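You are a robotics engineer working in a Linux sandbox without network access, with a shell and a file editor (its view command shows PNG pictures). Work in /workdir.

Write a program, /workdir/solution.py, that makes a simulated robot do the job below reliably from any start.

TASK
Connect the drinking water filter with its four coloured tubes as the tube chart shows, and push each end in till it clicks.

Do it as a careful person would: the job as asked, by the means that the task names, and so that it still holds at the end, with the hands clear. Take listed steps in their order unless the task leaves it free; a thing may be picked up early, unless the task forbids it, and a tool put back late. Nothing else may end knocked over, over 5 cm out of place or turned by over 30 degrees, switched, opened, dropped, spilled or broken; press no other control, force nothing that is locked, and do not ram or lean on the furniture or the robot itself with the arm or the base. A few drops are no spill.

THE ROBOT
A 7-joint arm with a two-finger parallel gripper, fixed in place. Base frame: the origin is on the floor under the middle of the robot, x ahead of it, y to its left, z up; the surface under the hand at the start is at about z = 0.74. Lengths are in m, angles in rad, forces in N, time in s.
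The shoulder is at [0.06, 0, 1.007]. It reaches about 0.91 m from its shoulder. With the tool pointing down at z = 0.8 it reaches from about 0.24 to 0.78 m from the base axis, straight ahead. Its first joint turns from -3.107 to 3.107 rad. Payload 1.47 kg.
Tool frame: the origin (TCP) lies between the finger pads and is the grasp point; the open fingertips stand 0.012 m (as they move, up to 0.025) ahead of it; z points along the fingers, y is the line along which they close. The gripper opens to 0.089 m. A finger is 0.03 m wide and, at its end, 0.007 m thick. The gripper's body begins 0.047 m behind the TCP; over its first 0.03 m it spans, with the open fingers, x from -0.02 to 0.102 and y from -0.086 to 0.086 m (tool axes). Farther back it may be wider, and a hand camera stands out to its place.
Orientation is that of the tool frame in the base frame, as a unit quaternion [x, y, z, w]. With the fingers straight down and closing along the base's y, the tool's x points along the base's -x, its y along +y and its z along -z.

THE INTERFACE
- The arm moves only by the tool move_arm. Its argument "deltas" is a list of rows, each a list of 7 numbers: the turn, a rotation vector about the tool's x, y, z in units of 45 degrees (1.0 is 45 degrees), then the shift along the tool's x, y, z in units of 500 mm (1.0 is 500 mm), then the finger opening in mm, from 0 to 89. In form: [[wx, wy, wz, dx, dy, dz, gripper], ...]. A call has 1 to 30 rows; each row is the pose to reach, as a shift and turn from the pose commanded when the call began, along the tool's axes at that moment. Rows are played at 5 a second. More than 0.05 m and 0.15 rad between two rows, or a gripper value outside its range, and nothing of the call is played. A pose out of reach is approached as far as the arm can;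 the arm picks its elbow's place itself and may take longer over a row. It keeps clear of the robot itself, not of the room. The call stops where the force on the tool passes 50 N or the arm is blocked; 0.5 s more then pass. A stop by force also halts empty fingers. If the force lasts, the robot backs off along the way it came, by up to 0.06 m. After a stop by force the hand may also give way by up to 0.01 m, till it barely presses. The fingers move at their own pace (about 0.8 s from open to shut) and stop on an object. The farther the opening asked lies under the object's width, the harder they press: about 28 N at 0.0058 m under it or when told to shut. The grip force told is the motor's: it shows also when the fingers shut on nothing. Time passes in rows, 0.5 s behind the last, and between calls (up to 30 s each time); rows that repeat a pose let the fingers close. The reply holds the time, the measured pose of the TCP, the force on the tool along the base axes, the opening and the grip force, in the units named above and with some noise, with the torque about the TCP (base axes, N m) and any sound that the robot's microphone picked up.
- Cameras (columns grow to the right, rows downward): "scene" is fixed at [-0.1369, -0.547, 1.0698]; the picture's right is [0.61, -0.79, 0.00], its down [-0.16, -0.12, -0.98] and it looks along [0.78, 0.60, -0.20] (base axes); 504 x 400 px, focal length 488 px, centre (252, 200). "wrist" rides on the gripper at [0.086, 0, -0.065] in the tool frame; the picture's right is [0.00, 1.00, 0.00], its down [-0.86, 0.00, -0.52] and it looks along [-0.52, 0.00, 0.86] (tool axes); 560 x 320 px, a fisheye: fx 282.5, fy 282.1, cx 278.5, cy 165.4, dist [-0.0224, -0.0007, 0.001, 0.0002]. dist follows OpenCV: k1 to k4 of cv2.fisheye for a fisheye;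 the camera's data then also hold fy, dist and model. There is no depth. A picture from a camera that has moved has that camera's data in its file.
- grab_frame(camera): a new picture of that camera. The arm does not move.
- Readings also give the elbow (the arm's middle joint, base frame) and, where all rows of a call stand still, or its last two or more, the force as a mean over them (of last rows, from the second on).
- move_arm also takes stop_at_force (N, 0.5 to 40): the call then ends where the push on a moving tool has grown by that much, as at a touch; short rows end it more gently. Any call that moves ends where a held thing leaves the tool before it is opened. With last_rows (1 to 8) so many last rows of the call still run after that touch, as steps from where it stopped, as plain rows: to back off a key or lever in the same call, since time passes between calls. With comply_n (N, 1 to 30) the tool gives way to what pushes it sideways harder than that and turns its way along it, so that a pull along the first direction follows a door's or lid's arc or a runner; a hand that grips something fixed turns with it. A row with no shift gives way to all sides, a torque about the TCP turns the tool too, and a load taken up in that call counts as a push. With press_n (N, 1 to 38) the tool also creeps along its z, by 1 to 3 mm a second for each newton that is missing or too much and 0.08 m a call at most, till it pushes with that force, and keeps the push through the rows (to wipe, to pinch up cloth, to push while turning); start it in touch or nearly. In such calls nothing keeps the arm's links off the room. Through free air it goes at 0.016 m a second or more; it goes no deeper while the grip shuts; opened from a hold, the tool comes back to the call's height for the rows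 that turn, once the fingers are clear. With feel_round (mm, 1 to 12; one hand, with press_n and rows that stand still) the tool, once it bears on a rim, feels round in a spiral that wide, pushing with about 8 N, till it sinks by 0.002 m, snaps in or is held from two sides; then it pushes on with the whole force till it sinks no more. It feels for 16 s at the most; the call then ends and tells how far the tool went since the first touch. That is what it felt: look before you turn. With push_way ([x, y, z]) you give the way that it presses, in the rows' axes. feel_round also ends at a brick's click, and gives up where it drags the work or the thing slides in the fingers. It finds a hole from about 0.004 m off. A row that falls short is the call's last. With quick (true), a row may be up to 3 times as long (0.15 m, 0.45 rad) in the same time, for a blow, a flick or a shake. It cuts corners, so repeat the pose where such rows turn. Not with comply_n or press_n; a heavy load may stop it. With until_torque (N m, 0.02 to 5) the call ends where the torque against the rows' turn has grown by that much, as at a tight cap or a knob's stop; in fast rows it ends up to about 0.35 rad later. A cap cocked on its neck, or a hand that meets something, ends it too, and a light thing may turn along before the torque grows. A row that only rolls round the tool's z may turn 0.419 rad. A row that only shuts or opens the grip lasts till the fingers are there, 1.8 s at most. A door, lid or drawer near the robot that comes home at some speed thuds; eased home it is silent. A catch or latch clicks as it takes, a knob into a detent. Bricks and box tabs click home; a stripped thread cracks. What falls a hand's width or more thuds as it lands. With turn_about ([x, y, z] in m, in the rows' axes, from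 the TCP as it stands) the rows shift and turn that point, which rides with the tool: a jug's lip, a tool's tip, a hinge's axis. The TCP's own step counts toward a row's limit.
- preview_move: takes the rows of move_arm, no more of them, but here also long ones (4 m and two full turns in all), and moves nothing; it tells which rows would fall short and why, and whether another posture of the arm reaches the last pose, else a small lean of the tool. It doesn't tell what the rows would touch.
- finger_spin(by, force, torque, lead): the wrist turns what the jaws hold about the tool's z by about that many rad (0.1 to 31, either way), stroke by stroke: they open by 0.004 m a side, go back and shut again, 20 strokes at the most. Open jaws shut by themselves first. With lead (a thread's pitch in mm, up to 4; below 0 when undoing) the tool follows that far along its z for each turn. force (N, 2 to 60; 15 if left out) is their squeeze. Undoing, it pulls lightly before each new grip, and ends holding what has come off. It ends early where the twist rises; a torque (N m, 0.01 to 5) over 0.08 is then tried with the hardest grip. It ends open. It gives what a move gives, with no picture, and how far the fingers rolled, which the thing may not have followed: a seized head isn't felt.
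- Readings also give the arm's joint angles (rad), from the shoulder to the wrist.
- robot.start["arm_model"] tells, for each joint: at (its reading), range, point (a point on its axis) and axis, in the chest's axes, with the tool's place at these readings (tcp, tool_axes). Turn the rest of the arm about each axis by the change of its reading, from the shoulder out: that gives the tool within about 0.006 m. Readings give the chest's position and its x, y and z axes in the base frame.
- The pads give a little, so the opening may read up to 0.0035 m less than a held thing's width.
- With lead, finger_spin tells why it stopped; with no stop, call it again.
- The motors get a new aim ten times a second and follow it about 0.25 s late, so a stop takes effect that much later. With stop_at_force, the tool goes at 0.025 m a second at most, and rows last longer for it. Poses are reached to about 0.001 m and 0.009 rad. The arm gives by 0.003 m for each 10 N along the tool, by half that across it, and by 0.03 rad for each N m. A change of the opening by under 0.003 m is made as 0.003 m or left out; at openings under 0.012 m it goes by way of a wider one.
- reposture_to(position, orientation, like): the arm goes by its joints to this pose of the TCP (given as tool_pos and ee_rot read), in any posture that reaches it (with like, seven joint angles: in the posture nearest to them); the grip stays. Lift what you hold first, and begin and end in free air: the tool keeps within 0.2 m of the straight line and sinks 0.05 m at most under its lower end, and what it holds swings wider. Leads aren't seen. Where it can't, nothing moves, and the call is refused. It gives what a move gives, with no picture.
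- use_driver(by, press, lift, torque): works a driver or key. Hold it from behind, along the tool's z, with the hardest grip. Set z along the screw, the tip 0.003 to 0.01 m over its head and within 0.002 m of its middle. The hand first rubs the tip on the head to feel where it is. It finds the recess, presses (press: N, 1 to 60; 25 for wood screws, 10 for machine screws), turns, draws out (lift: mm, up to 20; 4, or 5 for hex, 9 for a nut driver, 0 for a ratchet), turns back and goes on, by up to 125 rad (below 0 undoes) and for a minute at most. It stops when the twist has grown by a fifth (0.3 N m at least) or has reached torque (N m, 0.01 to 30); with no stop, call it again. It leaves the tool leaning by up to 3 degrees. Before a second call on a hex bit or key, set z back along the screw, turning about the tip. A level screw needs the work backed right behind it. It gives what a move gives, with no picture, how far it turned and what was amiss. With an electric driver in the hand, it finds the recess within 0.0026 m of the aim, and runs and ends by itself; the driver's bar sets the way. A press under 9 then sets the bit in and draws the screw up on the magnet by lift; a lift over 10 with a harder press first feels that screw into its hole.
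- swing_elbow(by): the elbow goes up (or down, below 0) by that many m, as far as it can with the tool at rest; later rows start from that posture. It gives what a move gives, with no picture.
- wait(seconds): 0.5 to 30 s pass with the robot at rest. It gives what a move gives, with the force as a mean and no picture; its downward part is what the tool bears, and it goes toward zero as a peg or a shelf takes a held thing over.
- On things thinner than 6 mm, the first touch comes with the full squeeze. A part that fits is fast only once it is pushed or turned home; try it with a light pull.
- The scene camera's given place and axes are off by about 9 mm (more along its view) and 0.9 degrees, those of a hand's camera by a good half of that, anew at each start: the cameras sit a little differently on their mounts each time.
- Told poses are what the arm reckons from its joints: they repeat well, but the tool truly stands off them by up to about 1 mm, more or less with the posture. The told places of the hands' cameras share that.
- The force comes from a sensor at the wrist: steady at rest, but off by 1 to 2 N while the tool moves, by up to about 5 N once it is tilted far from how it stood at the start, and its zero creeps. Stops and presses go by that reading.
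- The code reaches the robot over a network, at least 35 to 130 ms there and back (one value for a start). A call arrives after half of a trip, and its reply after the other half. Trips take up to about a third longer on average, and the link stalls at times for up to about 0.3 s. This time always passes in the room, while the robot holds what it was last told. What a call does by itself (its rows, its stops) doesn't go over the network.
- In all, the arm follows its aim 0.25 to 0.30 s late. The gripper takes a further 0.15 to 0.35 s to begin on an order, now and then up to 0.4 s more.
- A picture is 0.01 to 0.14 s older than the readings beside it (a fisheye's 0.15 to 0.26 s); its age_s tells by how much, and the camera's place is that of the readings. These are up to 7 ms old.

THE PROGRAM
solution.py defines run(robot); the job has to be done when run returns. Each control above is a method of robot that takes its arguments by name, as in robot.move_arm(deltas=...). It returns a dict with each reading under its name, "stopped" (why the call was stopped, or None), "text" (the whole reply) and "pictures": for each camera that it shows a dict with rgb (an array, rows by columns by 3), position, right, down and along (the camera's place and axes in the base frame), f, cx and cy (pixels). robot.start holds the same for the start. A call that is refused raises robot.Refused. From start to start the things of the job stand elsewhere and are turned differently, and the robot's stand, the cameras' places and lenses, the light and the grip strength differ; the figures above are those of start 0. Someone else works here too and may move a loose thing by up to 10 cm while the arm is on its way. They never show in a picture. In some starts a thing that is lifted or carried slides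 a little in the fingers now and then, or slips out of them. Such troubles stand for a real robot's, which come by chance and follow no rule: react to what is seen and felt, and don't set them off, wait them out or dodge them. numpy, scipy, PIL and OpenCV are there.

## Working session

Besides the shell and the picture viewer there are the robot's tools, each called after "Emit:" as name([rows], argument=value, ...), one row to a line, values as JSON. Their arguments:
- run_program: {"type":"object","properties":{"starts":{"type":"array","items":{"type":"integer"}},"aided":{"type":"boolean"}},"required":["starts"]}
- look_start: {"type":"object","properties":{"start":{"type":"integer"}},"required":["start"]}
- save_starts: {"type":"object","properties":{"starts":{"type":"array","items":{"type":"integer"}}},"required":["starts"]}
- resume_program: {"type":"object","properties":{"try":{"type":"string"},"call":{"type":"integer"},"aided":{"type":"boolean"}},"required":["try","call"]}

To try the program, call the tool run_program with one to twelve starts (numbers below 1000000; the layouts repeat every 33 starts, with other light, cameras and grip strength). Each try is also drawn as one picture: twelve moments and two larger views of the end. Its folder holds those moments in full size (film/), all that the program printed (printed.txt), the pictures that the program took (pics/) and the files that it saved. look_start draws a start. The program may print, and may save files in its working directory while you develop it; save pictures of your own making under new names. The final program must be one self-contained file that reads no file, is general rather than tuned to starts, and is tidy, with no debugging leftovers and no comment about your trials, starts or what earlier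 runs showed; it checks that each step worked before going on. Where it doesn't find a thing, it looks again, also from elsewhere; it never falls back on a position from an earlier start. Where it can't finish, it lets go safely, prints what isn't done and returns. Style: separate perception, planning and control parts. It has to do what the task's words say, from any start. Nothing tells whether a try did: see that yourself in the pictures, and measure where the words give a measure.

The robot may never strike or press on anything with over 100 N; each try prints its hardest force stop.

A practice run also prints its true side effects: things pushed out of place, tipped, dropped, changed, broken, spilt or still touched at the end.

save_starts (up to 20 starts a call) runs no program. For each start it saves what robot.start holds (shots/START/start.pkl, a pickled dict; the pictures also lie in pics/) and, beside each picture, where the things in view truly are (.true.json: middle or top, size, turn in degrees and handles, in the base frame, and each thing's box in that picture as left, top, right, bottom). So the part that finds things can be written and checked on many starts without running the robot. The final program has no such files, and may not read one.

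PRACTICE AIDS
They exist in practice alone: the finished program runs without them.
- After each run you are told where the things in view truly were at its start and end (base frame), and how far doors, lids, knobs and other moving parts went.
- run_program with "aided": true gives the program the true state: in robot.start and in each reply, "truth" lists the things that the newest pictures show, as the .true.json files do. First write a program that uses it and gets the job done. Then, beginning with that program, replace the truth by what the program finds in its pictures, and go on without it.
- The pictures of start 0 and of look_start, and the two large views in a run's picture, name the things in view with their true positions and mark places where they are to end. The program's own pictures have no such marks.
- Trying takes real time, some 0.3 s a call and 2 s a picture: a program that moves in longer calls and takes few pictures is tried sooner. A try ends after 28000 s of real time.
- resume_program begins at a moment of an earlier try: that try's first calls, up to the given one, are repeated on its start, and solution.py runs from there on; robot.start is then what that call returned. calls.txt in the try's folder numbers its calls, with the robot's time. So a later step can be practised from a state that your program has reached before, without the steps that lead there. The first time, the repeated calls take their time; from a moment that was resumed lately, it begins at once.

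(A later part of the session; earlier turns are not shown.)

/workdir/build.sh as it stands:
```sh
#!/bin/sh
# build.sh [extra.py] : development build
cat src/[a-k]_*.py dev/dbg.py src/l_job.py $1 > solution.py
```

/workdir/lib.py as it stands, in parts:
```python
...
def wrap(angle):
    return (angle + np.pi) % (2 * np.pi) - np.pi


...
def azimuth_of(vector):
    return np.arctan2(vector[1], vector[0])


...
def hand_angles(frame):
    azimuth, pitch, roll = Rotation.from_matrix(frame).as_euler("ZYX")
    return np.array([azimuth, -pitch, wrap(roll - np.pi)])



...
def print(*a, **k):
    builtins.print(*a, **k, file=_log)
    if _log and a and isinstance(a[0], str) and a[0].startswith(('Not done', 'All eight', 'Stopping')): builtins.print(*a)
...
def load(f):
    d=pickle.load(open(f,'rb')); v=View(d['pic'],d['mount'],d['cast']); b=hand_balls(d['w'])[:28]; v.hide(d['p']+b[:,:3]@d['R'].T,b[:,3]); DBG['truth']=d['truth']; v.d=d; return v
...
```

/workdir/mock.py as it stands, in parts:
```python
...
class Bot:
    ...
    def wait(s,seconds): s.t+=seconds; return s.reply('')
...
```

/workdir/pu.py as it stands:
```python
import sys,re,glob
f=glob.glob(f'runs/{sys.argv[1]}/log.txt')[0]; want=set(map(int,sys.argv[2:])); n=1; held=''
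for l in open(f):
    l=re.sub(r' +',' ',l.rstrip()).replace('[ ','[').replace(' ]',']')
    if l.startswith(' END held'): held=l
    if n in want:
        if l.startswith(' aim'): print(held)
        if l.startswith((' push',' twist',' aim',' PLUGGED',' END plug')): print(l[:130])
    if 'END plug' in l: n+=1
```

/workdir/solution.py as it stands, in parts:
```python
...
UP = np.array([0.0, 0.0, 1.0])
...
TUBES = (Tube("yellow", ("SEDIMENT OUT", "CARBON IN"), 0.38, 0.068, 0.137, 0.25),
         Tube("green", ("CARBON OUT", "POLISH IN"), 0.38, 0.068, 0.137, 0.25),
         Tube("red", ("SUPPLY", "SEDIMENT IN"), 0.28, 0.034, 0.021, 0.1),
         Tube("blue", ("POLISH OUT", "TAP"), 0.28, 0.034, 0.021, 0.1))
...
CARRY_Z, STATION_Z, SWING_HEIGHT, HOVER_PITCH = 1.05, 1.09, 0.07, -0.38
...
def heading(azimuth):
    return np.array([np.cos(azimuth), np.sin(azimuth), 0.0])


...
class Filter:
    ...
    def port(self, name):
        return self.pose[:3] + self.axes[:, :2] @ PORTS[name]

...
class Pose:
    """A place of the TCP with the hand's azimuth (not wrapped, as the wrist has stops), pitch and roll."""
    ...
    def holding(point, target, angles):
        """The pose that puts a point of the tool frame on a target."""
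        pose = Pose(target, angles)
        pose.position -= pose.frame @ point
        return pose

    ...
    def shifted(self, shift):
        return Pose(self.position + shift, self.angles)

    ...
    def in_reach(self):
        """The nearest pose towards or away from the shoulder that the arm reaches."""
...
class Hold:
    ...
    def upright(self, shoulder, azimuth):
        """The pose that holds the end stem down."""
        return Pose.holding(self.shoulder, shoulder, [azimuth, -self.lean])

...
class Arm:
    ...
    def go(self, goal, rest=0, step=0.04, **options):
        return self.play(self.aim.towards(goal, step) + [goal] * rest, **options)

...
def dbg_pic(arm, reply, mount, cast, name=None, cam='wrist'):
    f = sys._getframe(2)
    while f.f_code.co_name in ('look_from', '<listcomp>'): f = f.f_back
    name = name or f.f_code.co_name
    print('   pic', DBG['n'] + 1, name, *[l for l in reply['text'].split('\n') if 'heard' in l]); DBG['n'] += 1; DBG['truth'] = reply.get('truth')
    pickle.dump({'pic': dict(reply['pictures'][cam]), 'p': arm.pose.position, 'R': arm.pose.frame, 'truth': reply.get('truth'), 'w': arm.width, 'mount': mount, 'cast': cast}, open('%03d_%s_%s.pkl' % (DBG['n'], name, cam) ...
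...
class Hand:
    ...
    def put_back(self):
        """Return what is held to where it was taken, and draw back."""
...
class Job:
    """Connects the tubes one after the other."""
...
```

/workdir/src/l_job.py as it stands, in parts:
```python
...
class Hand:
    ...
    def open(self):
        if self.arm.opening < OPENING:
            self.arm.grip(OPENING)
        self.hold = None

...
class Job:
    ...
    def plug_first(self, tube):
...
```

```bash
cd /workdir && python3 lg.py 017_start10 84 216 | grep -v "push\|^ h " | cut -c1-200 | awk 'NR<34 || NR%6==0' ; python3 lg.py 017_start16 1040 1110 | cut -c1-220 | head -36
```

```text
 t=87.0 [0.4828 0.1231 0.8078] [-36 51 0] err [-0.1 0.4 -0.3] F [-0.1, -0.2, -0.2] w 0.0304 q [0.2 0.2 0.4 2.5 -1.6 0.9 2.5] el 1.28
 pic 13 take
 END take yellow m0.75 [0.503 0.1109 0.7472] az+90 58 tilt 90.0 err [-0.6 0.8 0.2] true yaw 57.0 tilt 90
 t=89.7 [0.4831 0.1231 0.7684] [-32 51 0] err [0. -0.3 0.3] F [-0.1, 0.0, -0.1] w 0.0304 q [0.2 0.3 0.4 2.5 -1.8 0.9 2.7] el 1.27
 t=91.8 [0.4831 0.123 0.7685] [-32 51 0] err [0. -0.4 0.4] F [-0.1, 0.0, 0.1] w 0.0168 q [0.2 0.3 0.4 2.5 -1.8 0.9 2.7] el 1.27
 pic 14 dbg_held
 END held yellow m0.00 [0.5029 0.1106 0.7473] az+90 58 tilt 90.0 err [-0.7 0.5 0.3] true yaw 57.0 tilt 90
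 held [-0. 0. -0.] 0.026
 t=105.5 [0.4525 0.1421 1.0786] [-32 -22 0] err [-0.2 0.1 0.] F [-0.1, 0.2, -0.1] w 0.0168 q [0.2 0. 0. 1.7 0.3 1.7 0.8] el 1.30
 pic 15 plug_first
 END held yellow m0.00 [0.4413 0.1491 1.05] az+90 58 tilt 17.5 err [-0.1 -0. 1.1] true yaw 57.0 tilt 18
 held [-0. 0. -0.] 0.029
 areas [199. 0.]
 first CARBON IN 172 1
 t=112.3 [0.6105 0.2351 1.0787] [166 -22 0] err [-0.3 -0.3 0.1] F [-0.1, 0.0, -0.2] w 0.0168 q [0.1 0.2 0.4 1.6 -0.4 1.1 -2.2] el 1.28
 t=114.4 [0.6158 0.2388 0.9649] [172 -22 0] err [-0.5 0.1 0.3] F [-0.1, 0.1, -0.7] w 0.0168 q [0.1 0.3 0.4 1.8 -0.5 0.8 -2.3] el 1.28
 pic 16 insert
 END held yellow m0.00 [0.629 0.2371 0.9363] az+90 -98 tilt 17.4 err [0.6 -0.1 0.5] true yaw -101.0 tilt 22
 held [-0. 0. 0.] 0.035
 aim 3 [0.2 0.4 0. -0.5] [0.3 0.2 0.]
 t=116.4 [0.6087 0.2403 0.8623] [173 -39 0] err [0. 0.4 -0.] F [-0.1, 0.2, -0.2] w 0.0168 q [0.3 0.3 0.2 2.1 -1.3 0.4 -1.4] el 1.27
 t=121.9 [0.6091 0.2404 0.8549] [173 -39 0] err [0.4 0.5 13.6] F [-0.2, -0.1, 0.5] w 0.0168 q [0.3 0.4 0.2 2.1 -1.3 0.4 -1.4] el 1.26 stopped in row 7: TOUCH
 t=136.1 [0.6041 0.2331 0.8416] [172 -40 0] err [-5. -7.3 -13.3] F [-0.5, -0.4, 0.8] w 0.0148 q [0.3 0.4 0.1 2.1 -1.4 0.4 -1.3] el 1.26 the tool went since the first touch: [-0.0051, -0.0071, -0.0133]
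 t=137.4 [0.6038 0.2336 0.862] [172 -40 0] err [-0.3 0.5 -0.1] F [0.3, 0.4, -0.7] w 0.0148 q [0.3 0.3 0.2 2.1 -1.3 0.4 -1.4] el 1.27
 t=138.2 [0.6024 0.2409 0.8619] [173 -39 0] err [0.7 0.1 -0.4] F [0.0, 0.4, -0.7] w 0.0148 q [0.3 0.3 0.2 2.1 -1.3 0.4 -1.4] el 1.27
 t=144.4 [0.6021 0.2415 0.842] [173 -39 0] err [0.4 0.7 0.7] F [0.0, -0.3, 0.9] w 0.0148 q [0.3 0.4 0.1 2.1 -1.4 0.4 -1.3] el 1.26
 t=145.7 [0.6019 0.241 0.861] [173 -39 0] err [0.2 0.2 -0.7] F [0.3, 0.3, -0.6] w 0.0148 q [0.3 0.3 0.2 2.1 -1.3 0.4 -1.4] el 1.27
 t=146.6 [0.6164 0.2394 0.8624] [172 -39 0] err [0.8 0.4 0.1] F [0.0, 0.0, -0.8] w 0.0148 q [0.3 0.4 0.2 2. -1.3 0.4 -1.4] el 1.26
 t=152.4 [0.6167 0.2386 0.8501] [172 -39 0] err [1.1 -0.4 8.8] F [0.1, -0.2, 0.2] w 0.0148 q [0.3 0.4 0.1 2. -1.3 0.4 -1.4] el 1.26 stopped in row 9: TOUCH
 t=153.6 [0.6161 0.2389 0.8506] [176 -39 0] err [-0. 1.6 2.9] F [0.9, 0.0, 3.9] w 0.0148 q [0.3 0.4 0.1 2.1 -1.4 0.3 -1.4] el 1.26
 t=154.9 [0.6168 0.2398 0.8506] [168 -39 0] err [0.7 0.8 5.3] F [0.2, -1.7, 6.9] w 0.0148 q [0.3 0.4 0.2 2. -1.3 0.5 -1.4] el 1.26
 t=156.2 [0.6166 0.2387 0.8505] [176 -39 0] err [0.9 2.7 7.6] F [2.0, 1.2, 8.1] w 0.0148 q [0.3 0.4 0.1 2.1 -1.4 0.3 -1.4] el 1.26
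 t=157.4 [0.617 0.2396 0.8504] [169 -39 0] err [0.9 1.4 9.8] F [-2.1, -1.6, 13.6] w 0.0148 q [0.3 0.4 0.2 2. -1.3 0.5 -1.4] el 1.26
 t=161.3 [0.6183 0.2382 0.8497] [176 -39 0] err [4. 4. 16.2] F [0.8, 0.3, 19.4] w 0.0148 q [0.3 0.4 0.1 2. -1.3 0.3 -1.5] el 1.26
 t=168.8 [0.6238 0.2377 0.8451] [176 -37 0] err [3.4 4.3 16.2] F [2.6, 1.2, 18.6] w 0.0148 q [0.2 0.4 0.2 2. -1.3 0.3 -1.5] el 1.25
 t=176.3 [0.6246 0.2376 0.8451] [176 -36 0] err [6.4 7. 30.5] F [-1.6, 0.2, 37.6] w 0.0148 q [0.2 0.4 0.2 2. -1.2 0.4 -1.6] el 1.25
 t=188.6 [0.6125 0.2405 0.8518] [169 -39 0] err [-0.4 0.7 5.3] F [-1.3, -1.3, 7.7] w 0.0056 q [0.3 0.4 0.2 2. -1.3 0.5 -1.4] el 1.26
 t=196.0 [0.6047 0.2408 0.8468] [173 -38 1] err [-0.1 4.2 11.9] F [-0.6, -0.3, 0.1] w 0.0 q [0.3 0.4 0.2 2.1 -1.3 0.4 -1.4] el 1.26  stopped in row 3: the force on the tool passed its limit at 50 N (t
 t=210.9 [0.6223 0.2384 0.8649] [172 -39 0] err [-0.3 0.3 0.5] F [0.2, -0.1, 0.0] w 0.0308 q [0.3 0.4 0.2 2. -1.3 0.4 -1.5] el 1.26 
The yellow tube: it has not clicked home in CARBON IN.
 t=1043.5 [0.3828 -0.406 0.8158] [-109 15 0] err [0.1 -0.1 0.7] F [0.3, -1.7, -0.2] w 0.0308 q [0.3 0.8 -1.2 2.1 0.8 0.7 0.6] el 1.20
 t=1047.5 [0.3922 -0.3932 0.8084] [-177 45 0] err [-0.3 -0.4 -0.2] F [1.5, -2.4, -0.7] w 0.0308 q [0.1 1.3 -1.2 1.4 0.5 1.6 2.] el 1.07
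 t=1050.2 [0.3571 -0.3517 1.0902] [-177 0 0] err [-0.1 -0.6 0.2] F [0.2, -1.3, -0.2] w 0.0308 q [0.6 0.6 -1.9 1.7 0.6 1.6 1.7] el 1.25
 reposture
 t=1053.1 [0.3568 -0.3515 1.0906] [-177 0 0] err [-0.4 -0.4 0.6] F [0.0, -1.4, -0.8] w 0.0308 q [-0.8 -0.1 -0. 1.8 -0. 1.4 2.2] el 1.30
 t=1055.7 [0.3924 -0.3925 0.8083] [-177 45 0] err [-0.1 0.3 -0.3] F [1.5, -2.1, -0.7] w 0.0308 q [-0.6 0.8 -0. 1.4 -0.4 1.6 2.6] el 1.17
 pic 124 take
 END take red m0.86 [0.3698 -0.3944 0.7468] az+90 -86 tilt 90.0 err [-0.8 -0.1 -0.2] true yaw -86.0 tilt 90
 t=1058.2 [0.3925 -0.3931 0.769] [-177 45 0] err [-0.3 -0.1 0.3] F [1.6, -2.2, -0.6] w 0.0308 q [-0.6 0.9 -0. 1.4 -0.4 1.5 2.6] el 1.15
 t=1060.1 [0.3925 -0.3931 0.7691] [-177 45 0] err [-0.3 -0.1 0.4] F [1.6, -2.2, -0.4] w 0.0168 q [-0.6 0.9 -0. 1.4 -0.4 1.5 2.6] el 1.15
 pic 125 dbg_held
 END held red m0.00 [0.3698 -0.3946 0.7469] az+90 -86 tilt 90.0 err [-0.8 -0.2 -0.1] true yaw -86.0 tilt 90
 held [-0. 0. 0.] 0.008
 t=1073.7 [0.4309 -0.3911 1.0798] [-177 -22 0] err [0.1 -0.3 0.1] F [0.0, -1.2, -0.7] w 0.0168 q [-0.9 0. -0. 1.8 0.4 1.2 2.] el 1.30
 pic 126 plug_first
 END held red m0.00 [0.4423 -0.3903 1.0501] az+90 -87 tilt 23.1 err [0.5 -0.2 -0.9] true yaw -85.0 tilt 28
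 held [0.2 4.9 0.1] 0.001
 areas [586. 155.]
 first SUPPLY 158 1
 t=1080.5 [0.4343 -0.0582 1.0794] [19 -22 0] err [0.2 -0.1 -0.3] F [0.6, -2.4, -0.8] w 0.0168 q [-0.5 -0. 0.4 1.7 -0.1 1.8 -0.4] el 1.30
 t=1086.5 [0.509 0.1361 0.9654] [157 -22 0] err [-0. 0.6 0.] F [0.0, -1.4, -0.7] w 0.0168 q [0. -0.2 0.3 2.3 -0.3 0.7 -2.2] el 1.30
 pic 127 insert
 END held red m0.00 [0.5194 0.1317 0.9357] az+90 -112 tilt 23.4 err [0.4 -1.1 -0.4] true yaw -113.0 tilt 28
 held [0.1 4.5 0.1] 0.001
 aim 1 [0.4 0.8 0. -0.1] [0.4 0.8 0.]
 t=1088.5 [0.4989 0.1414 0.8613] [158 -45 0] err [-0.6 1. -0.2] F [-0.1, -1.0, -0.4] w 0.0168 q [-0.1 0. 0.6 2.5 -1.5 0.6 -1.] el 1.30
 t=1093.4 [0.4995 0.1401 0.8532] [158 -45 0] err [0. -0.3 12.7] F [-0.3, -0.5, 0.2] w 0.0168 q [-0.1 0. 0.6 2.5 -1.6 0.6 -0.9] el 1.30 stopped in row 6: TOUCH
 h [0.1 -0.3 14.8]
 t=1105.4 [0.4916 0.1415 0.8379] [159 -47 1] err [-7.9 1.4 -15.3] F [-0.8, -1.0, 0.5] w 0.0168 q [-0.1 0.1 0.6 2.5 -1.7 0.6 -0.8] el 1.30 the tool went since the first touch: [-0.0082, 0.0011, -0.0154] stopped in row 3: 
 h [-7.2 0.8 0.2]
 h [-7.2 0.8 0.2]
 t=1106.6 [0.4921 0.1406 0.8608] [159 -47 1] err [0.5 -0.9 0.1] F [-0.3, -0.8, -0.3] w 0.0168 q [-0.1 -0. 0.6 2.5 -1.6 0.6 -0.9] el 1.30
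 t=1107.4 [0.4937 0.1429 0.8616] [158 -45 0] err [0.7 -0.2 0.1] F [-0.3, -1.0, -0.3] w 0.0168 q [-0.1 -0. 0.6 2.5 -1.5 0.6 -1.] el 1.30
```

```bash
cd /workdir && cat > ins.py <<'E'
import sys,glob,re
for f in sorted(glob.glob(f'runs/{sys.argv[1]}*/log.txt')):
    L=open(f).read().split('\n'); out=[]
    for i,l in enumerate(L):
        if re.match(r'\s+pic \d+ insert',l):
            m=re.search(r'held (\w+).*?tilt ([\d.]+) err \[(.*?)\].*tilt (\d+)',L[i+1])
            seg=[]
            for k in L[i:]:
                seg.append(k)
                if 'PLUGGED' in k or 'tube:' in k: break
            hs=[re.findall(r'[-\d.]+',k)[2] for k in seg if k.startswith('   h ')]
            ps=[k for k in seg if k.startswith('   push')]
            fr=sum('first touch' in k for k in seg)
            w=re.findall(r' w ([\d.]+)','\n'.join(seg))[0]
            if m: out.append('%s%+.0f h%s%s n%d%s'%(m[1][0],float(m[4])-float(m[2]),hs[0] if hs else '-','F'*fr,len(ps),'' if re.search(r'PLUGGED \w+ [A-Z ]+ [1-9]',seg[-1]) else ' FAIL'))
    print(f.split('/')[1],' | '.join(out))
E
python3 ins.py 017
```

```text
017_start0 g+3 h14.2F n7 | g-2 h12.2 n11 | r+1 h12.5 n13 | r+0 h12. n11 | b+1 h12.4 n13 | b+1 h12.8 n12
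017_start10 y+5 h15.6F n27 FAIL | y+6 h15.4F n12 | g+2 h13.8F n8 | g+2 h11.6 n11 | r+3 h12.3 n12 | b+7 h15.1F n22 FAIL
017_start12 y+3 h12.1 n12 | y-1 h14.2F n10 | g+1 h14.F n7 | g-2 h12.7 n11 | r+3 h13.4 n13 | r-0 h12.8 n11 | b+1 h13.1 n11 | b-0 h12.4 n11
017_start13 y+1 h14.1F n9 | y-1 h12.2 n12 | g+0 h14.7F n9 | r+1 h11.5 n14 | r-1 h13.4 n11 | b+1 h13.7F n8 | b+0 h12.7 n12
017_start16 y+1 h11.3 n12 | y-0 h11.7 n12 | g+0 h15.F n10 | r+5 h14.8F n24 FAIL | b+5 h14.8 n0 FAIL
017_start2 y-0 h12. n11 | y+1 h12.9 n12 | g+2 h14.5F n9 | g+1 h12.6 n12 | r+4 h12.8 n14 | r-0 h13.1 n12 | b+0 h11.6 n10 | b-0 h11.4 n12
017_start20 y+1 h13.4 n12 | y-1 h17.5F n10 | g-0 h14.4F n7 | g-3 h12.8 n10 | r+1 h14.8F n11 | r-1 h12.5 n10 | b+1 h13.4 n13 | b-0 h16.3F n7
017_start22 g+1 h12.2 n12 | g+2 h11.8 n11 | r+1 h11.9 n10 | r+2 h12.7 n11 | b+1 h15.8F n10 | b-0 h11.3 n12
017_start26 y+7 h16.7F n29 | y+0 h14.6F n9 | g+1 h13.8F n7 | g+1 h16.F n19 FAIL | g-1 h16.2F n8 | r+1 h14.1F n11 | r-0 h17.5F n8 | b+1 h14.7F n10 | b-0 h13.7F n8
017_start5 y+1 h12.3 n12 | y+3 h13.2 n12 | g+1 h13.6F n8 | g-1 h12.3 n11 | r+1 h14.8F n10 | r-0 h12.5 n11 | b+0 h13.2 n13 | b-0 h12.1 n10
017_start7 y+1 h13.3 n13 | y+3 h15.8F n11 | g+8 h15.1F n14 | g-3 h15.6F n10 | r+6 h15.1F n12 | r-0 h12. n11 | b+1 h12.7 n13 | b-0 h12.2 n12
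017_start9 y+2 h14.6F n8 | g+1 h12.4 n13 | g+1 h11.9 n10 | r+0 h12.2 n12 | b+1 h11.7 n12 | b+0 h13.1 n11
```

```bash
cd /workdir && python3 - <<'E'
import glob,re,numpy as np
for f in sorted(glob.glob('runs/017*/log.txt')):
    L=open(f).read().split('\n')
    for i,l in enumerate(L):
        if 'first touch' in l:
            d=np.array(eval(re.search(r'first touch: (\[.*?\])',l)[1]))*1000; az=np.radians(float(re.search(r'\] \[ *(-?\d+)',l)[1]))
            h=[k for k in L[i-3:i] if k.startswith('   h')]
            t0=float(re.search(r't=([\d.]+)',[k for k in L[i-4:i] if 't=' in k][-1])[1]); t1=float(re.search(r't=([\d.]+)',l)[1])
            j=max(j for j in range(i) if 'END held' in L[j]); m=re.search(r'tilt ([\d.]+) err \[(.*?)\].*tilt (\d+)',L[j]); e=np.array(m[2].split(),float)
            print(f.split('/')[1][4:],'h',re.findall(r'[-\d.]+',h[-1])[2],'along %.1f side %.1f z %.1f'%(d[0]*np.cos(az)+d[1]*np.sin(az),-d[0]*np.sin(az)+d[1]*np.cos(az),d[2]),'dt %.0f'%(t1-t0),'tilt %+.0f'%(float(m[3])-float(m[1])),'e %.1f %.1f %.1f'%(e[0]*np.cos(az)+e[1]*np.sin(az),-e[0]*np.sin(az)+e[1]*np.cos(az),e[2]),l.split('first touch')[1].split(']')[1][:60])
E
python3 pu.py 017_start2 1 3 | cut -c1-120
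```

```text
start0 h 14.2 along 2.0 side 0.2 z -7.0 dt 4 tilt +3 e -1.2 0.2 -0.1  stopped in row 3: it sank and bears again, or is held from 
start10 h 15.6 along 4.1 side 7.7 z -13.3 dt 14 tilt +5 e -0.6 0.0 0.5  stopped in row 3: it sank and bears again, or is held from 
start10 h 15.4 along -0.5 side -0.8 z -5.7 dt 5 tilt +6 e -1.0 -0.5 0.1  stops so far: 1, the hardest at 50 N stopped in row 3: it s
start10 h 13.8 along 1.1 side -0.4 z -6.1 dt 5 tilt +2 e -1.6 -0.8 0.6  stops so far: 1, the hardest at 50 N stopped in row 3: it s
start10 h 15.1 along 5.1 side 6.9 z -14.2 dt 10 tilt +7 e -1.6 0.4 -0.3  stops so far: 1, the hardest at 50 N stopped in row 3: it s
start12 h 14.2 along 1.1 side 0.7 z -6.0 dt 7 tilt -1 e 1.0 -0.3 0.4  stopped in row 3: it sank and bears again, or is held from 
start12 h 14. along 0.7 side 0.0 z -6.1 dt 4 tilt +1 e -0.7 0.4 0.3  stopped in row 3: it sank and bears again, or is held from 
start13 h 14.1 along 1.0 side -0.7 z -6.1 dt 11 tilt +1 e -0.6 -0.9 -0.2  stopped in row 3: it sank and bears again, or is held from 
start13 h 14.7 along 2.0 side -0.6 z -7.2 dt 5 tilt +0 e -0.3 0.2 -0.3  stopped in row 3: it sank and bears again, or is held from 
start13 h 13.7 along 0.7 side 0.3 z -5.9 dt 3 tilt +1 e -1.1 -0.7 -0.5  stopped in row 3: it sank and bears again, or is held from 
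start16 h 15. along -2.0 side 2.9 z -10.2 dt 7 tilt +0 e -1.5 -0.2 -1.0  stopped in row 3: it sank and bears again, or is held from 
start16 h 14.8 along 8.0 side 1.9 z -15.4 dt 12 tilt +5 e -0.8 0.9 -0.4  stopped in row 3: it sank and bears again, or is held from 
start2 h 14.5 along 1.9 side 0.1 z -7.2 dt 5 tilt +2 e 0.1 0.5 0.2  stopped in row 3: it sank and bears again, or is held from 
start20 h 17.5 along 4.1 side 0.0 z -9.7 dt 6 tilt -1 e 1.1 1.2 3.2  stopped in row 3: it sank and bears again, or is held from 
start20 h 14.4 along 1.6 side 0.0 z -6.7 dt 4 tilt -0 e -0.1 -0.5 1.4  stopped in row 3: it sank and bears again, or is held from 
start20 h 14.8 along 1.3 side -1.1 z -5.9 dt 10 tilt +1 e -1.5 -0.5 1.4  stopped in row 3: it sank and bears again, or is held from 
start20 h 16.3 along 1.1 side -0.2 z -6.0 dt 4 tilt -0 e 0.1 1.1 2.3  stopped in row 3: it sank and bears again, or is held from 
start22 h 15.8 along 0.1 side -3.0 z -10.9 dt 7 tilt +1 e -0.6 -0.8 1.1  stopped in row 3: it sank and bears again, or is held from 
start26 h 16.7 along -5.4 side 1.1 z -5.8 dt 8 tilt +7 e -1.9 -0.5 1.1  stopped in row 3: it sank and bears again, or is held from 
start26 h 14.6 along -0.0 side 0.0 z -5.8 dt 9 tilt +0 e -0.5 -0.3 1.7  stopped in row 3: it sank and bears again, or is held from 
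start26 h 13.8 along 0.4 side -0.5 z -5.6 dt 3 tilt +1 e -1.1 -0.8 0.6  stopped in row 3: it sank and bears again, or is held from 
start26 h 16. along -2.6 side -1.5 z -6.4 dt 13 tilt +1 e 9.0 0.4 3.7  stopped in row 3: it sank and bears again, or is held from 
start26 h 16.2 along 4.1 side -1.0 z -10.1 dt 6 tilt -1 e 1.6 0.5 1.6  stopped in row 3: it sank and bears again, or is held from 
start26 h 14.1 along 1.7 side -0.7 z -6.7 dt 6 tilt +1 e -1.3 -0.7 2.3  stopped in row 3: it sank and bears again, or is held from 
start26 h 17.5 along 7.1 side 0.4 z -10.5 dt 7 tilt -0 e 1.8 -0.3 2.7  stopped in row 3: it sank and bears again, or is held from 
start26 h 14.7 along 0.6 side 0.3 z -8.3 dt 3 tilt +1 e -0.4 -0.0 1.8  stopped in row 3: it sank and bears again, or is held from 
start26 h 13.7 along 1.0 side -0.3 z -5.9 dt 4 tilt -0 e -0.4 0.3 1.7  stopped in row 3: it sank and bears again, or is held from 
start5 h 13.6 along 1.8 side 1.0 z -6.4 dt 9 tilt +1 e -0.8 -0.1 0.7  stopped in row 3: it sank and bears again, or is held from 
start5 h 14.8 along 1.9 side 0.7 z -10.1 dt 4 tilt +1 e -0.4 0.1 0.2  stopped in row 3: it sank and bears again, or is held from 
start7 h 15.8 along -2.2 side 1.3 z -9.0 dt 5 tilt +3 e 0.5 0.3 0.4  stopped in row 3: it sank and bears again, or is held from 
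start7 h 15.1 along -4.6 side -1.3 z -6.1 dt 12 tilt +8 e -0.5 0.8 0.5  stopped in row 3: it sank and bears again, or is held from 
start7 h 15.6 along 2.8 side -0.1 z -7.7 dt 5 tilt -3 e 1.3 0.7 1.5  stopped in row 3: it sank and bears again, or is held from 
start7 h 15.1 along -5.5 side 0.4 z -6.1 dt 8 tilt +6 e -1.3 -0.2 -0.1  stopped in row 3: it sank and bears again, or is held from 
start9 h 14.6 along 1.2 side -0.2 z -6.8 dt 4 tilt +2 e -1.1 -1.0 -0.9  stopped in row 3: it sank and bears again, or is held from 
 END held yellow m0.00 [0.5396 0.1758 0.9359] az+90 -105 tilt 17.3 err [0.2 -0.6 0.] true yaw -106.0 tilt 17
 aim 3 [-0.7 0.3 0. -0.8] [-0.6 0.2 0.]
 push 12.0 [0.5 0.4 0.1] [0.02 0.02 0.02] [164.9 -39.1 -0.4]
 push 11.9 [0.3 -0.3 3.] [0.01 -0.06 0.02] [169.1 -39.2 -0.1]
 push 11.2 [1.3 -0.8 4.6] [-0.02 0.04 -0.02] [161. -39.2 0.1]
 push 10.3 [1.2 0.1 5.5] [-0.02 -0.02 0.] [169.1 -39.1 -0.1]
 push 7.0 [2.3 0.7 4.2] [0.04 0.01 0.03] [161.2 -38.7 0.2]
 push 6.6 [0.3 0.7 7.6] [-0. 0.05 -0.01] [169.3 -38.3 0.3]
 push 6.1 [0. -0. 9.9] [-0.01 0.05 -0.01] [161.1 -38.4 0.2]
 push 5.6 [0. 1. 10.6] [0. -0.02 -0.01] [169.5 -38.4 0.5]
 push 5.2 [0.4 -1.3 13.6] [0.02 -0.01 0.02] [161.3 -38.5 0.3]
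 push 4.9 [0.4 0.5 16.3] [0. -0.04 0.02] [169. -38.4 0.]
 push 1.8 [1.2 -0.1 14.3] [0. -0.01 0.] [161.5 -38.2 0.6]
 PLUGGED yellow CARBON IN 1 0.002
 END plug yellow m0.00 [0.5391 0.1757 0.8161] az+90 -90 tilt 0.0 err [-0.9 -0.3 -1.5] true yaw -110.0 tilt 1
 END held green m0.00 [0.4681 0.1736 0.9351] az+90 -165 tilt 17.0 err [-0.5 0. 0.2] true yaw -166.0 tilt 19
 aim 2 [0. -0.2 0. 1.] [-0.2 -0.3 0.]
 push 5.9 [0.6 -0.4 0.3] [0.02 0.01 0.02] [104.5 -42.9 0.]
 push 5.9 [0.1 -0.4 5.3] [0.03 0.02 -0.] [108.4 -42.7 -0.4]
 push 6.0 [-0.8 -0.2 9.3] [-0.04 -0.02 0.04] [100.6 -42.6 -0.2]
 push 5.7 [-0.4 0.6 10.9] [-0.01 -0.01 0.] [108.5 -42.9 -0.1]
 push 5.5 [1.7 0.2 14.] [-0.06 -0.02 0.04] [100.4 -42.8 -0.1]
 push 5.3 [-0.6 0.4 17.1] [-0.03 0. 0.01] [108.2 -43. -0.2]
 push 4.7 [0.9 -0.4 20.5] [-0.01 0. 0.01] [100.7 -42.9 -0.2]
 push 3.8 [1.3 0.5 20.6] [0.03 0.02 -0.01] [108.6 -42.8 0.]
 push -0.2 [3.7 -0.3 16.5] [0.08 -0.02 0.04] [100.9 -42.3 0.3]
 PLUGGED green POLISH IN 1 0.0
 END plug green m0.00 [0.4677 0.1717 0.8161] az+90 -90 tilt 0.0 err [0.7 -0.3 -0.5] true yaw -171.0 tilt 1
```

```bash
cd /workdir && cat > hang.py <<'E'
import sys,glob,pickle,re,numpy as np
from lib import *
for r in sorted(sum([glob.glob(f'runs/{a}*') for a in sys.argv[1:]],[])):
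    fs=sorted(glob.glob(r+'/*.pkl')); txt=open(r+'/log.txt').read()
    for i,f in enumerate(fs[:-3]):
        if 'plug_first' in f and 'insert' in fs[i+1]:
            n=int(f.split('/')[-1][:3]); m=re.search(r'pic %d plug_first.*?held (\w+).*?first ([A-Z ]+) (-?\d+) (-?\d)'%n,txt,re.S)
            col=m[1]
            if col in('red','blue'): continue
            out=[]
            for k in (0,1,2,3,4):
                d=pickle.load(open(fs[i+k],'rb')); T=[t for t in d['truth'] if t['name']==col+' tube end']
                az=hand_angles(d['R'])[0]
                if k<2:
                    held=min(T,key=lambda t:np.linalg.norm(t['centre']-d['p']))['centre']; az0=az
                    T=[t for t in T if t['centre']!=held]
                else: T=[t for t in T if abs(t['centre'][2]-0.822)>0.003]
                if k==2: held=[*held[:2],0.822]
                if T:
                    v=np.array(T[0]['centre'])-held; out.append('r%3.0f a%4.0f dz%4.0f t%2d'%(np.hypot(*v[:2])*1000,np.degrees(wrap(azimuth_of(v)-az0)),v[2]*1000,T[0]['tilt']))
                else: out.append('-'*21)
            print(r[5:].ljust(11),col[0],m[2][:8].ljust(8),m[3].rjust(4),m[4].rjust(2),'|',' | '.join(out[:2]+[next((o for o in out[2:] if o[0]=='r'),'-')]))
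E
python3 hang.py 015 016 017
```

```text
015_start1  y CARBON I  165  1 | r 86 a-119 dz-195 t 6 | r 68 a-106 dz-167 t13 | r 61 a-101 dz -47 t 3
015_start1  g POLISH I   90 -1 | r 89 a 143 dz-159 t17 | r 80 a 145 dz-150 t19 | r 61 a 125 dz -62 t19
015_start10 y CARBON I  172  1 | r 90 a-146 dz-164 t16 | r 89 a-142 dz-161 t17 | r 69 a-135 dz -48 t18
015_start10 g POLISH I  105 -1 | r102 a 155 dz-193 t18 | r 89 a 140 dz-167 t27 | r 57 a 130 dz -48 t12
015_start12 y CARBON I  158  1 | r 78 a-129 dz-136 t24 | r 51 a-128 dz-113 t30 | r 43 a -75 dz -48 t17
015_start12 g POLISH I   90 -1 | r 80 a 114 dz-184 t 6 | r 80 a 109 dz-179 t 8 | r 74 a 105 dz -62 t13
016_start1  y CARBON I  165  1 | r 86 a-118 dz-196 t 6 | r 66 a-106 dz-166 t14 | r 55 a-103 dz -47 t 8
016_start10 y CARBON I  172  1 | r 91 a-144 dz-164 t16 | r 89 a-141 dz-161 t17 | r 70 a-133 dz -48 t20
016_start12 y CARBON I  158  1 | r 70 a-117 dz-127 t22 | r 49 a-105 dz-112 t27 | r 47 a -56 dz -48 t16
016_start14 y CARBON I  -53 -1 | r 94 a 136 dz-158 t23 | r 88 a 141 dz-144 t22 | r 35 a  87 dz -48 t23
016_start8  y CARBON I  172  1 | r102 a-149 dz-195 t18 | r 97 a-134 dz-167 t26 | r 69 a-123 dz -48 t23
017_start0  g POLISH I   90 -1 | r 88 a 131 dz-187 t 8 | r 74 a 137 dz-175 t11 | r 69 a 124 dz -63 t25
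017_start10 y CARBON I  172  1 | r 90 a-144 dz-164 t16 | r 92 a-144 dz-167 t18 | r 67 a -77 dz -60 t87
017_start10 y CARBON I  172  1 | r 98 a-139 dz-177 t14 | r 87 a-137 dz-167 t17 | r 70 a-125 dz -50 t36
017_start10 g POLISH I  105 -1 | r101 a 155 dz-192 t18 | r 94 a 138 dz-177 t26 | r 67 a 119 dz -62 t13
017_start12 y CARBON I  158  1 | r 72 a-121 dz-128 t23 | r 72 a-111 dz-131 t24 | r 39 a -68 dz -48 t19
017_start12 g POLISH I   82 -1 | r 80 a 113 dz-184 t 6 | r 72 a 114 dz-180 t 4 | r 69 a 107 dz -62 t16
017_start13 y CARBON I  -53 -1 | r 83 a 137 dz-152 t16 | r 81 a 128 dz-148 t17 | r 64 a 124 dz -48 t18
017_start13 g POLISH I  105 -1 | r 82 a 147 dz-169 t19 | r 83 a 137 dz-167 t21 | r 50 a 116 dz -48 t18
017_start16 y CARBON I  158  1 | r 82 a-116 dz-196 t 8 | r 65 a-106 dz-166 t11 | r 60 a-101 dz -47 t 9
017_start16 g POLISH I   75 -1 | r 52 a 103 dz-156 t48 | r 51 a 103 dz-153 t48 | r 55 a  96 dz -66 t44
017_start2  y CARBON I  165  1 | r 90 a-142 dz-170 t17 | r 91 a-135 dz-163 t18 | r 67 a-130 dz -48 t15
017_start2  g POLISH I  105 -1 | r 85 a 129 dz-168 t10 | r 88 a 123 dz-169 t11 | r 72 a 117 dz -62 t22
017_start20 y CARBON I  158  1 | r 92 a-144 dz-199 t19 | r 84 a-136 dz-167 t25 | r 75 a-131 dz -47 t 9
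017_start20 g POLISH I   90 -1 | r 60 a 103 dz-163 t38 | r 52 a 100 dz-160 t34 | r 54 a  91 dz -65 t40
017_start22 g POLISH I  -75  1 | r 84 a-146 dz-131 t22 | r 59 a-156 dz-112 t30 | r 50 a -92 dz -62 t18
017_start26 y CARBON I  165  1 | r 94 a-146 dz-175 t16 | r 94 a-143 dz-166 t19 | r 74 a-134 dz -48 t22
017_start26 g POLISH I   98 -1 | r 73 a 108 dz-181 t23 | r 68 a 110 dz-180 t21 | r 65 a 102 dz -62 t23
017_start5  y CARBON I  165  1 | r 97 a-145 dz-183 t16 | r 80 a-142 dz-166 t20 | r 58 a-129 dz -48 t20
017_start5  g POLISH I   75 -1 | r 90 a 143 dz-159 t17 | r 87 a 145 dz-159 t18 | r 58 a 121 dz -62 t19
017_start7  y CARBON I  172  1 | r 95 a-142 dz-178 t17 | r 87 a-136 dz-166 t21 | r 67 a-128 dz -48 t19
017_start7  g POLISH I -105  1 | r 68 a 148 dz-117 t28 | r 65 a 161 dz-116 t27 | r 40 a 133 dz -49 t26
017_start9  y CARBON I  165  1 | r 68 a-126 dz-123 t28 | r 34 a-120 dz-104 t35 | r 21 a   7 dz -50 t34
017_start9  g POLISH I  -68  1 | r 89 a-142 dz-159 t17 | r102 a-139 dz-156 t15 | r 59 a-121 dz -62 t16
```

```bash
cd /workdir && cat > dev/e8.py <<'E'

class Done(Exception): pass
def exp_insert(self, tube, port, azimuth):
    hold, top = self.hand.hold, self.scene.filter.port(port)
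    side = 1 if wrap(azimuth_of(self.scene.hanging[tube].shoulder - top) - azimuth) < 0 else -1
    way = heading(azimuth - side * np.radians(115))
    for s in (0.05, 0.10, 0.15):
        high = Pose.holding(hold.shoulder, top + s * way + UP * 0.23, [azimuth, HOVER_PITCH]).in_reach()
        self.arm.go(self.arm.aim.shifted(UP * max(high.position[2] - self.arm.aim.position[2], 0)).in_reach())
        self.arm.go(high, rest=3)
        hover = Pose.holding(hold.shoulder, top + s * way + UP * 0.12, [azimuth, HOVER_PITCH]).in_reach()
        low = hold.upright(top + s * way + UP * 0.03, azimuth).in_reach()
        self.arm.go(hover, step=0.02)
        self.arm.go(low, step=0.01)
        self.arm.go(hold.upright(top + UP * 0.025, azimuth), step=0.008)
        res = []
        for k in range(2):
            r = self.arm.robot.grab_frame(camera="scene"); dbg_pic(self.arm, r, np.zeros(6), np.ones(3), 'land', 'scene'); T = r['truth']
            r = self.arm.robot.grab_frame(camera="wrist"); dbg_pic(self.arm, r, self.eyes.mount, self.eyes.cast, 'land'); T = T + r['truth']
            T = [t for t in T if t['name'] == tube.colour + ' tube end' and t['centre'][2] < 0.825]
            if T:
                v = np.array(T[-1]['centre']) - top
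                res.append('r%3.0f a%4.0f dz%4.0f t%2d' % (np.hypot(*v[:2]) * 1000, np.degrees(wrap(azimuth_of(v) - azimuth)), v[2] * 1000, T[-1]['tilt']))
            if k == 0: self.arm.robot.wait(seconds=8)
        builtins.print('LAND', tube.colour, port, round(np.degrees(azimuth)), side, s, res)
    self.arm.go(self.arm.aim.shifted(UP * 0.2).in_reach())
    raise Done
Job.insert = exp_insert
def run(robot):
    job = Job(robot)
    job.connect_all = lambda: None
    job.run()
    for tube in TUBES[:2]:
        try:
            job.plug_first(tube)
        except Done:
            pass
        except Trouble as t:
            builtins.print(t)
        job.hand.put_back()
E
sh build.sh dev/e8.py; grep -n "def insert" solution.py
```

```text
926:def insertion_costs(hold, top, room):
1440:    def insert(self, top, azimuth):
1651:    def insert(self, tube, port, azimuth):
```

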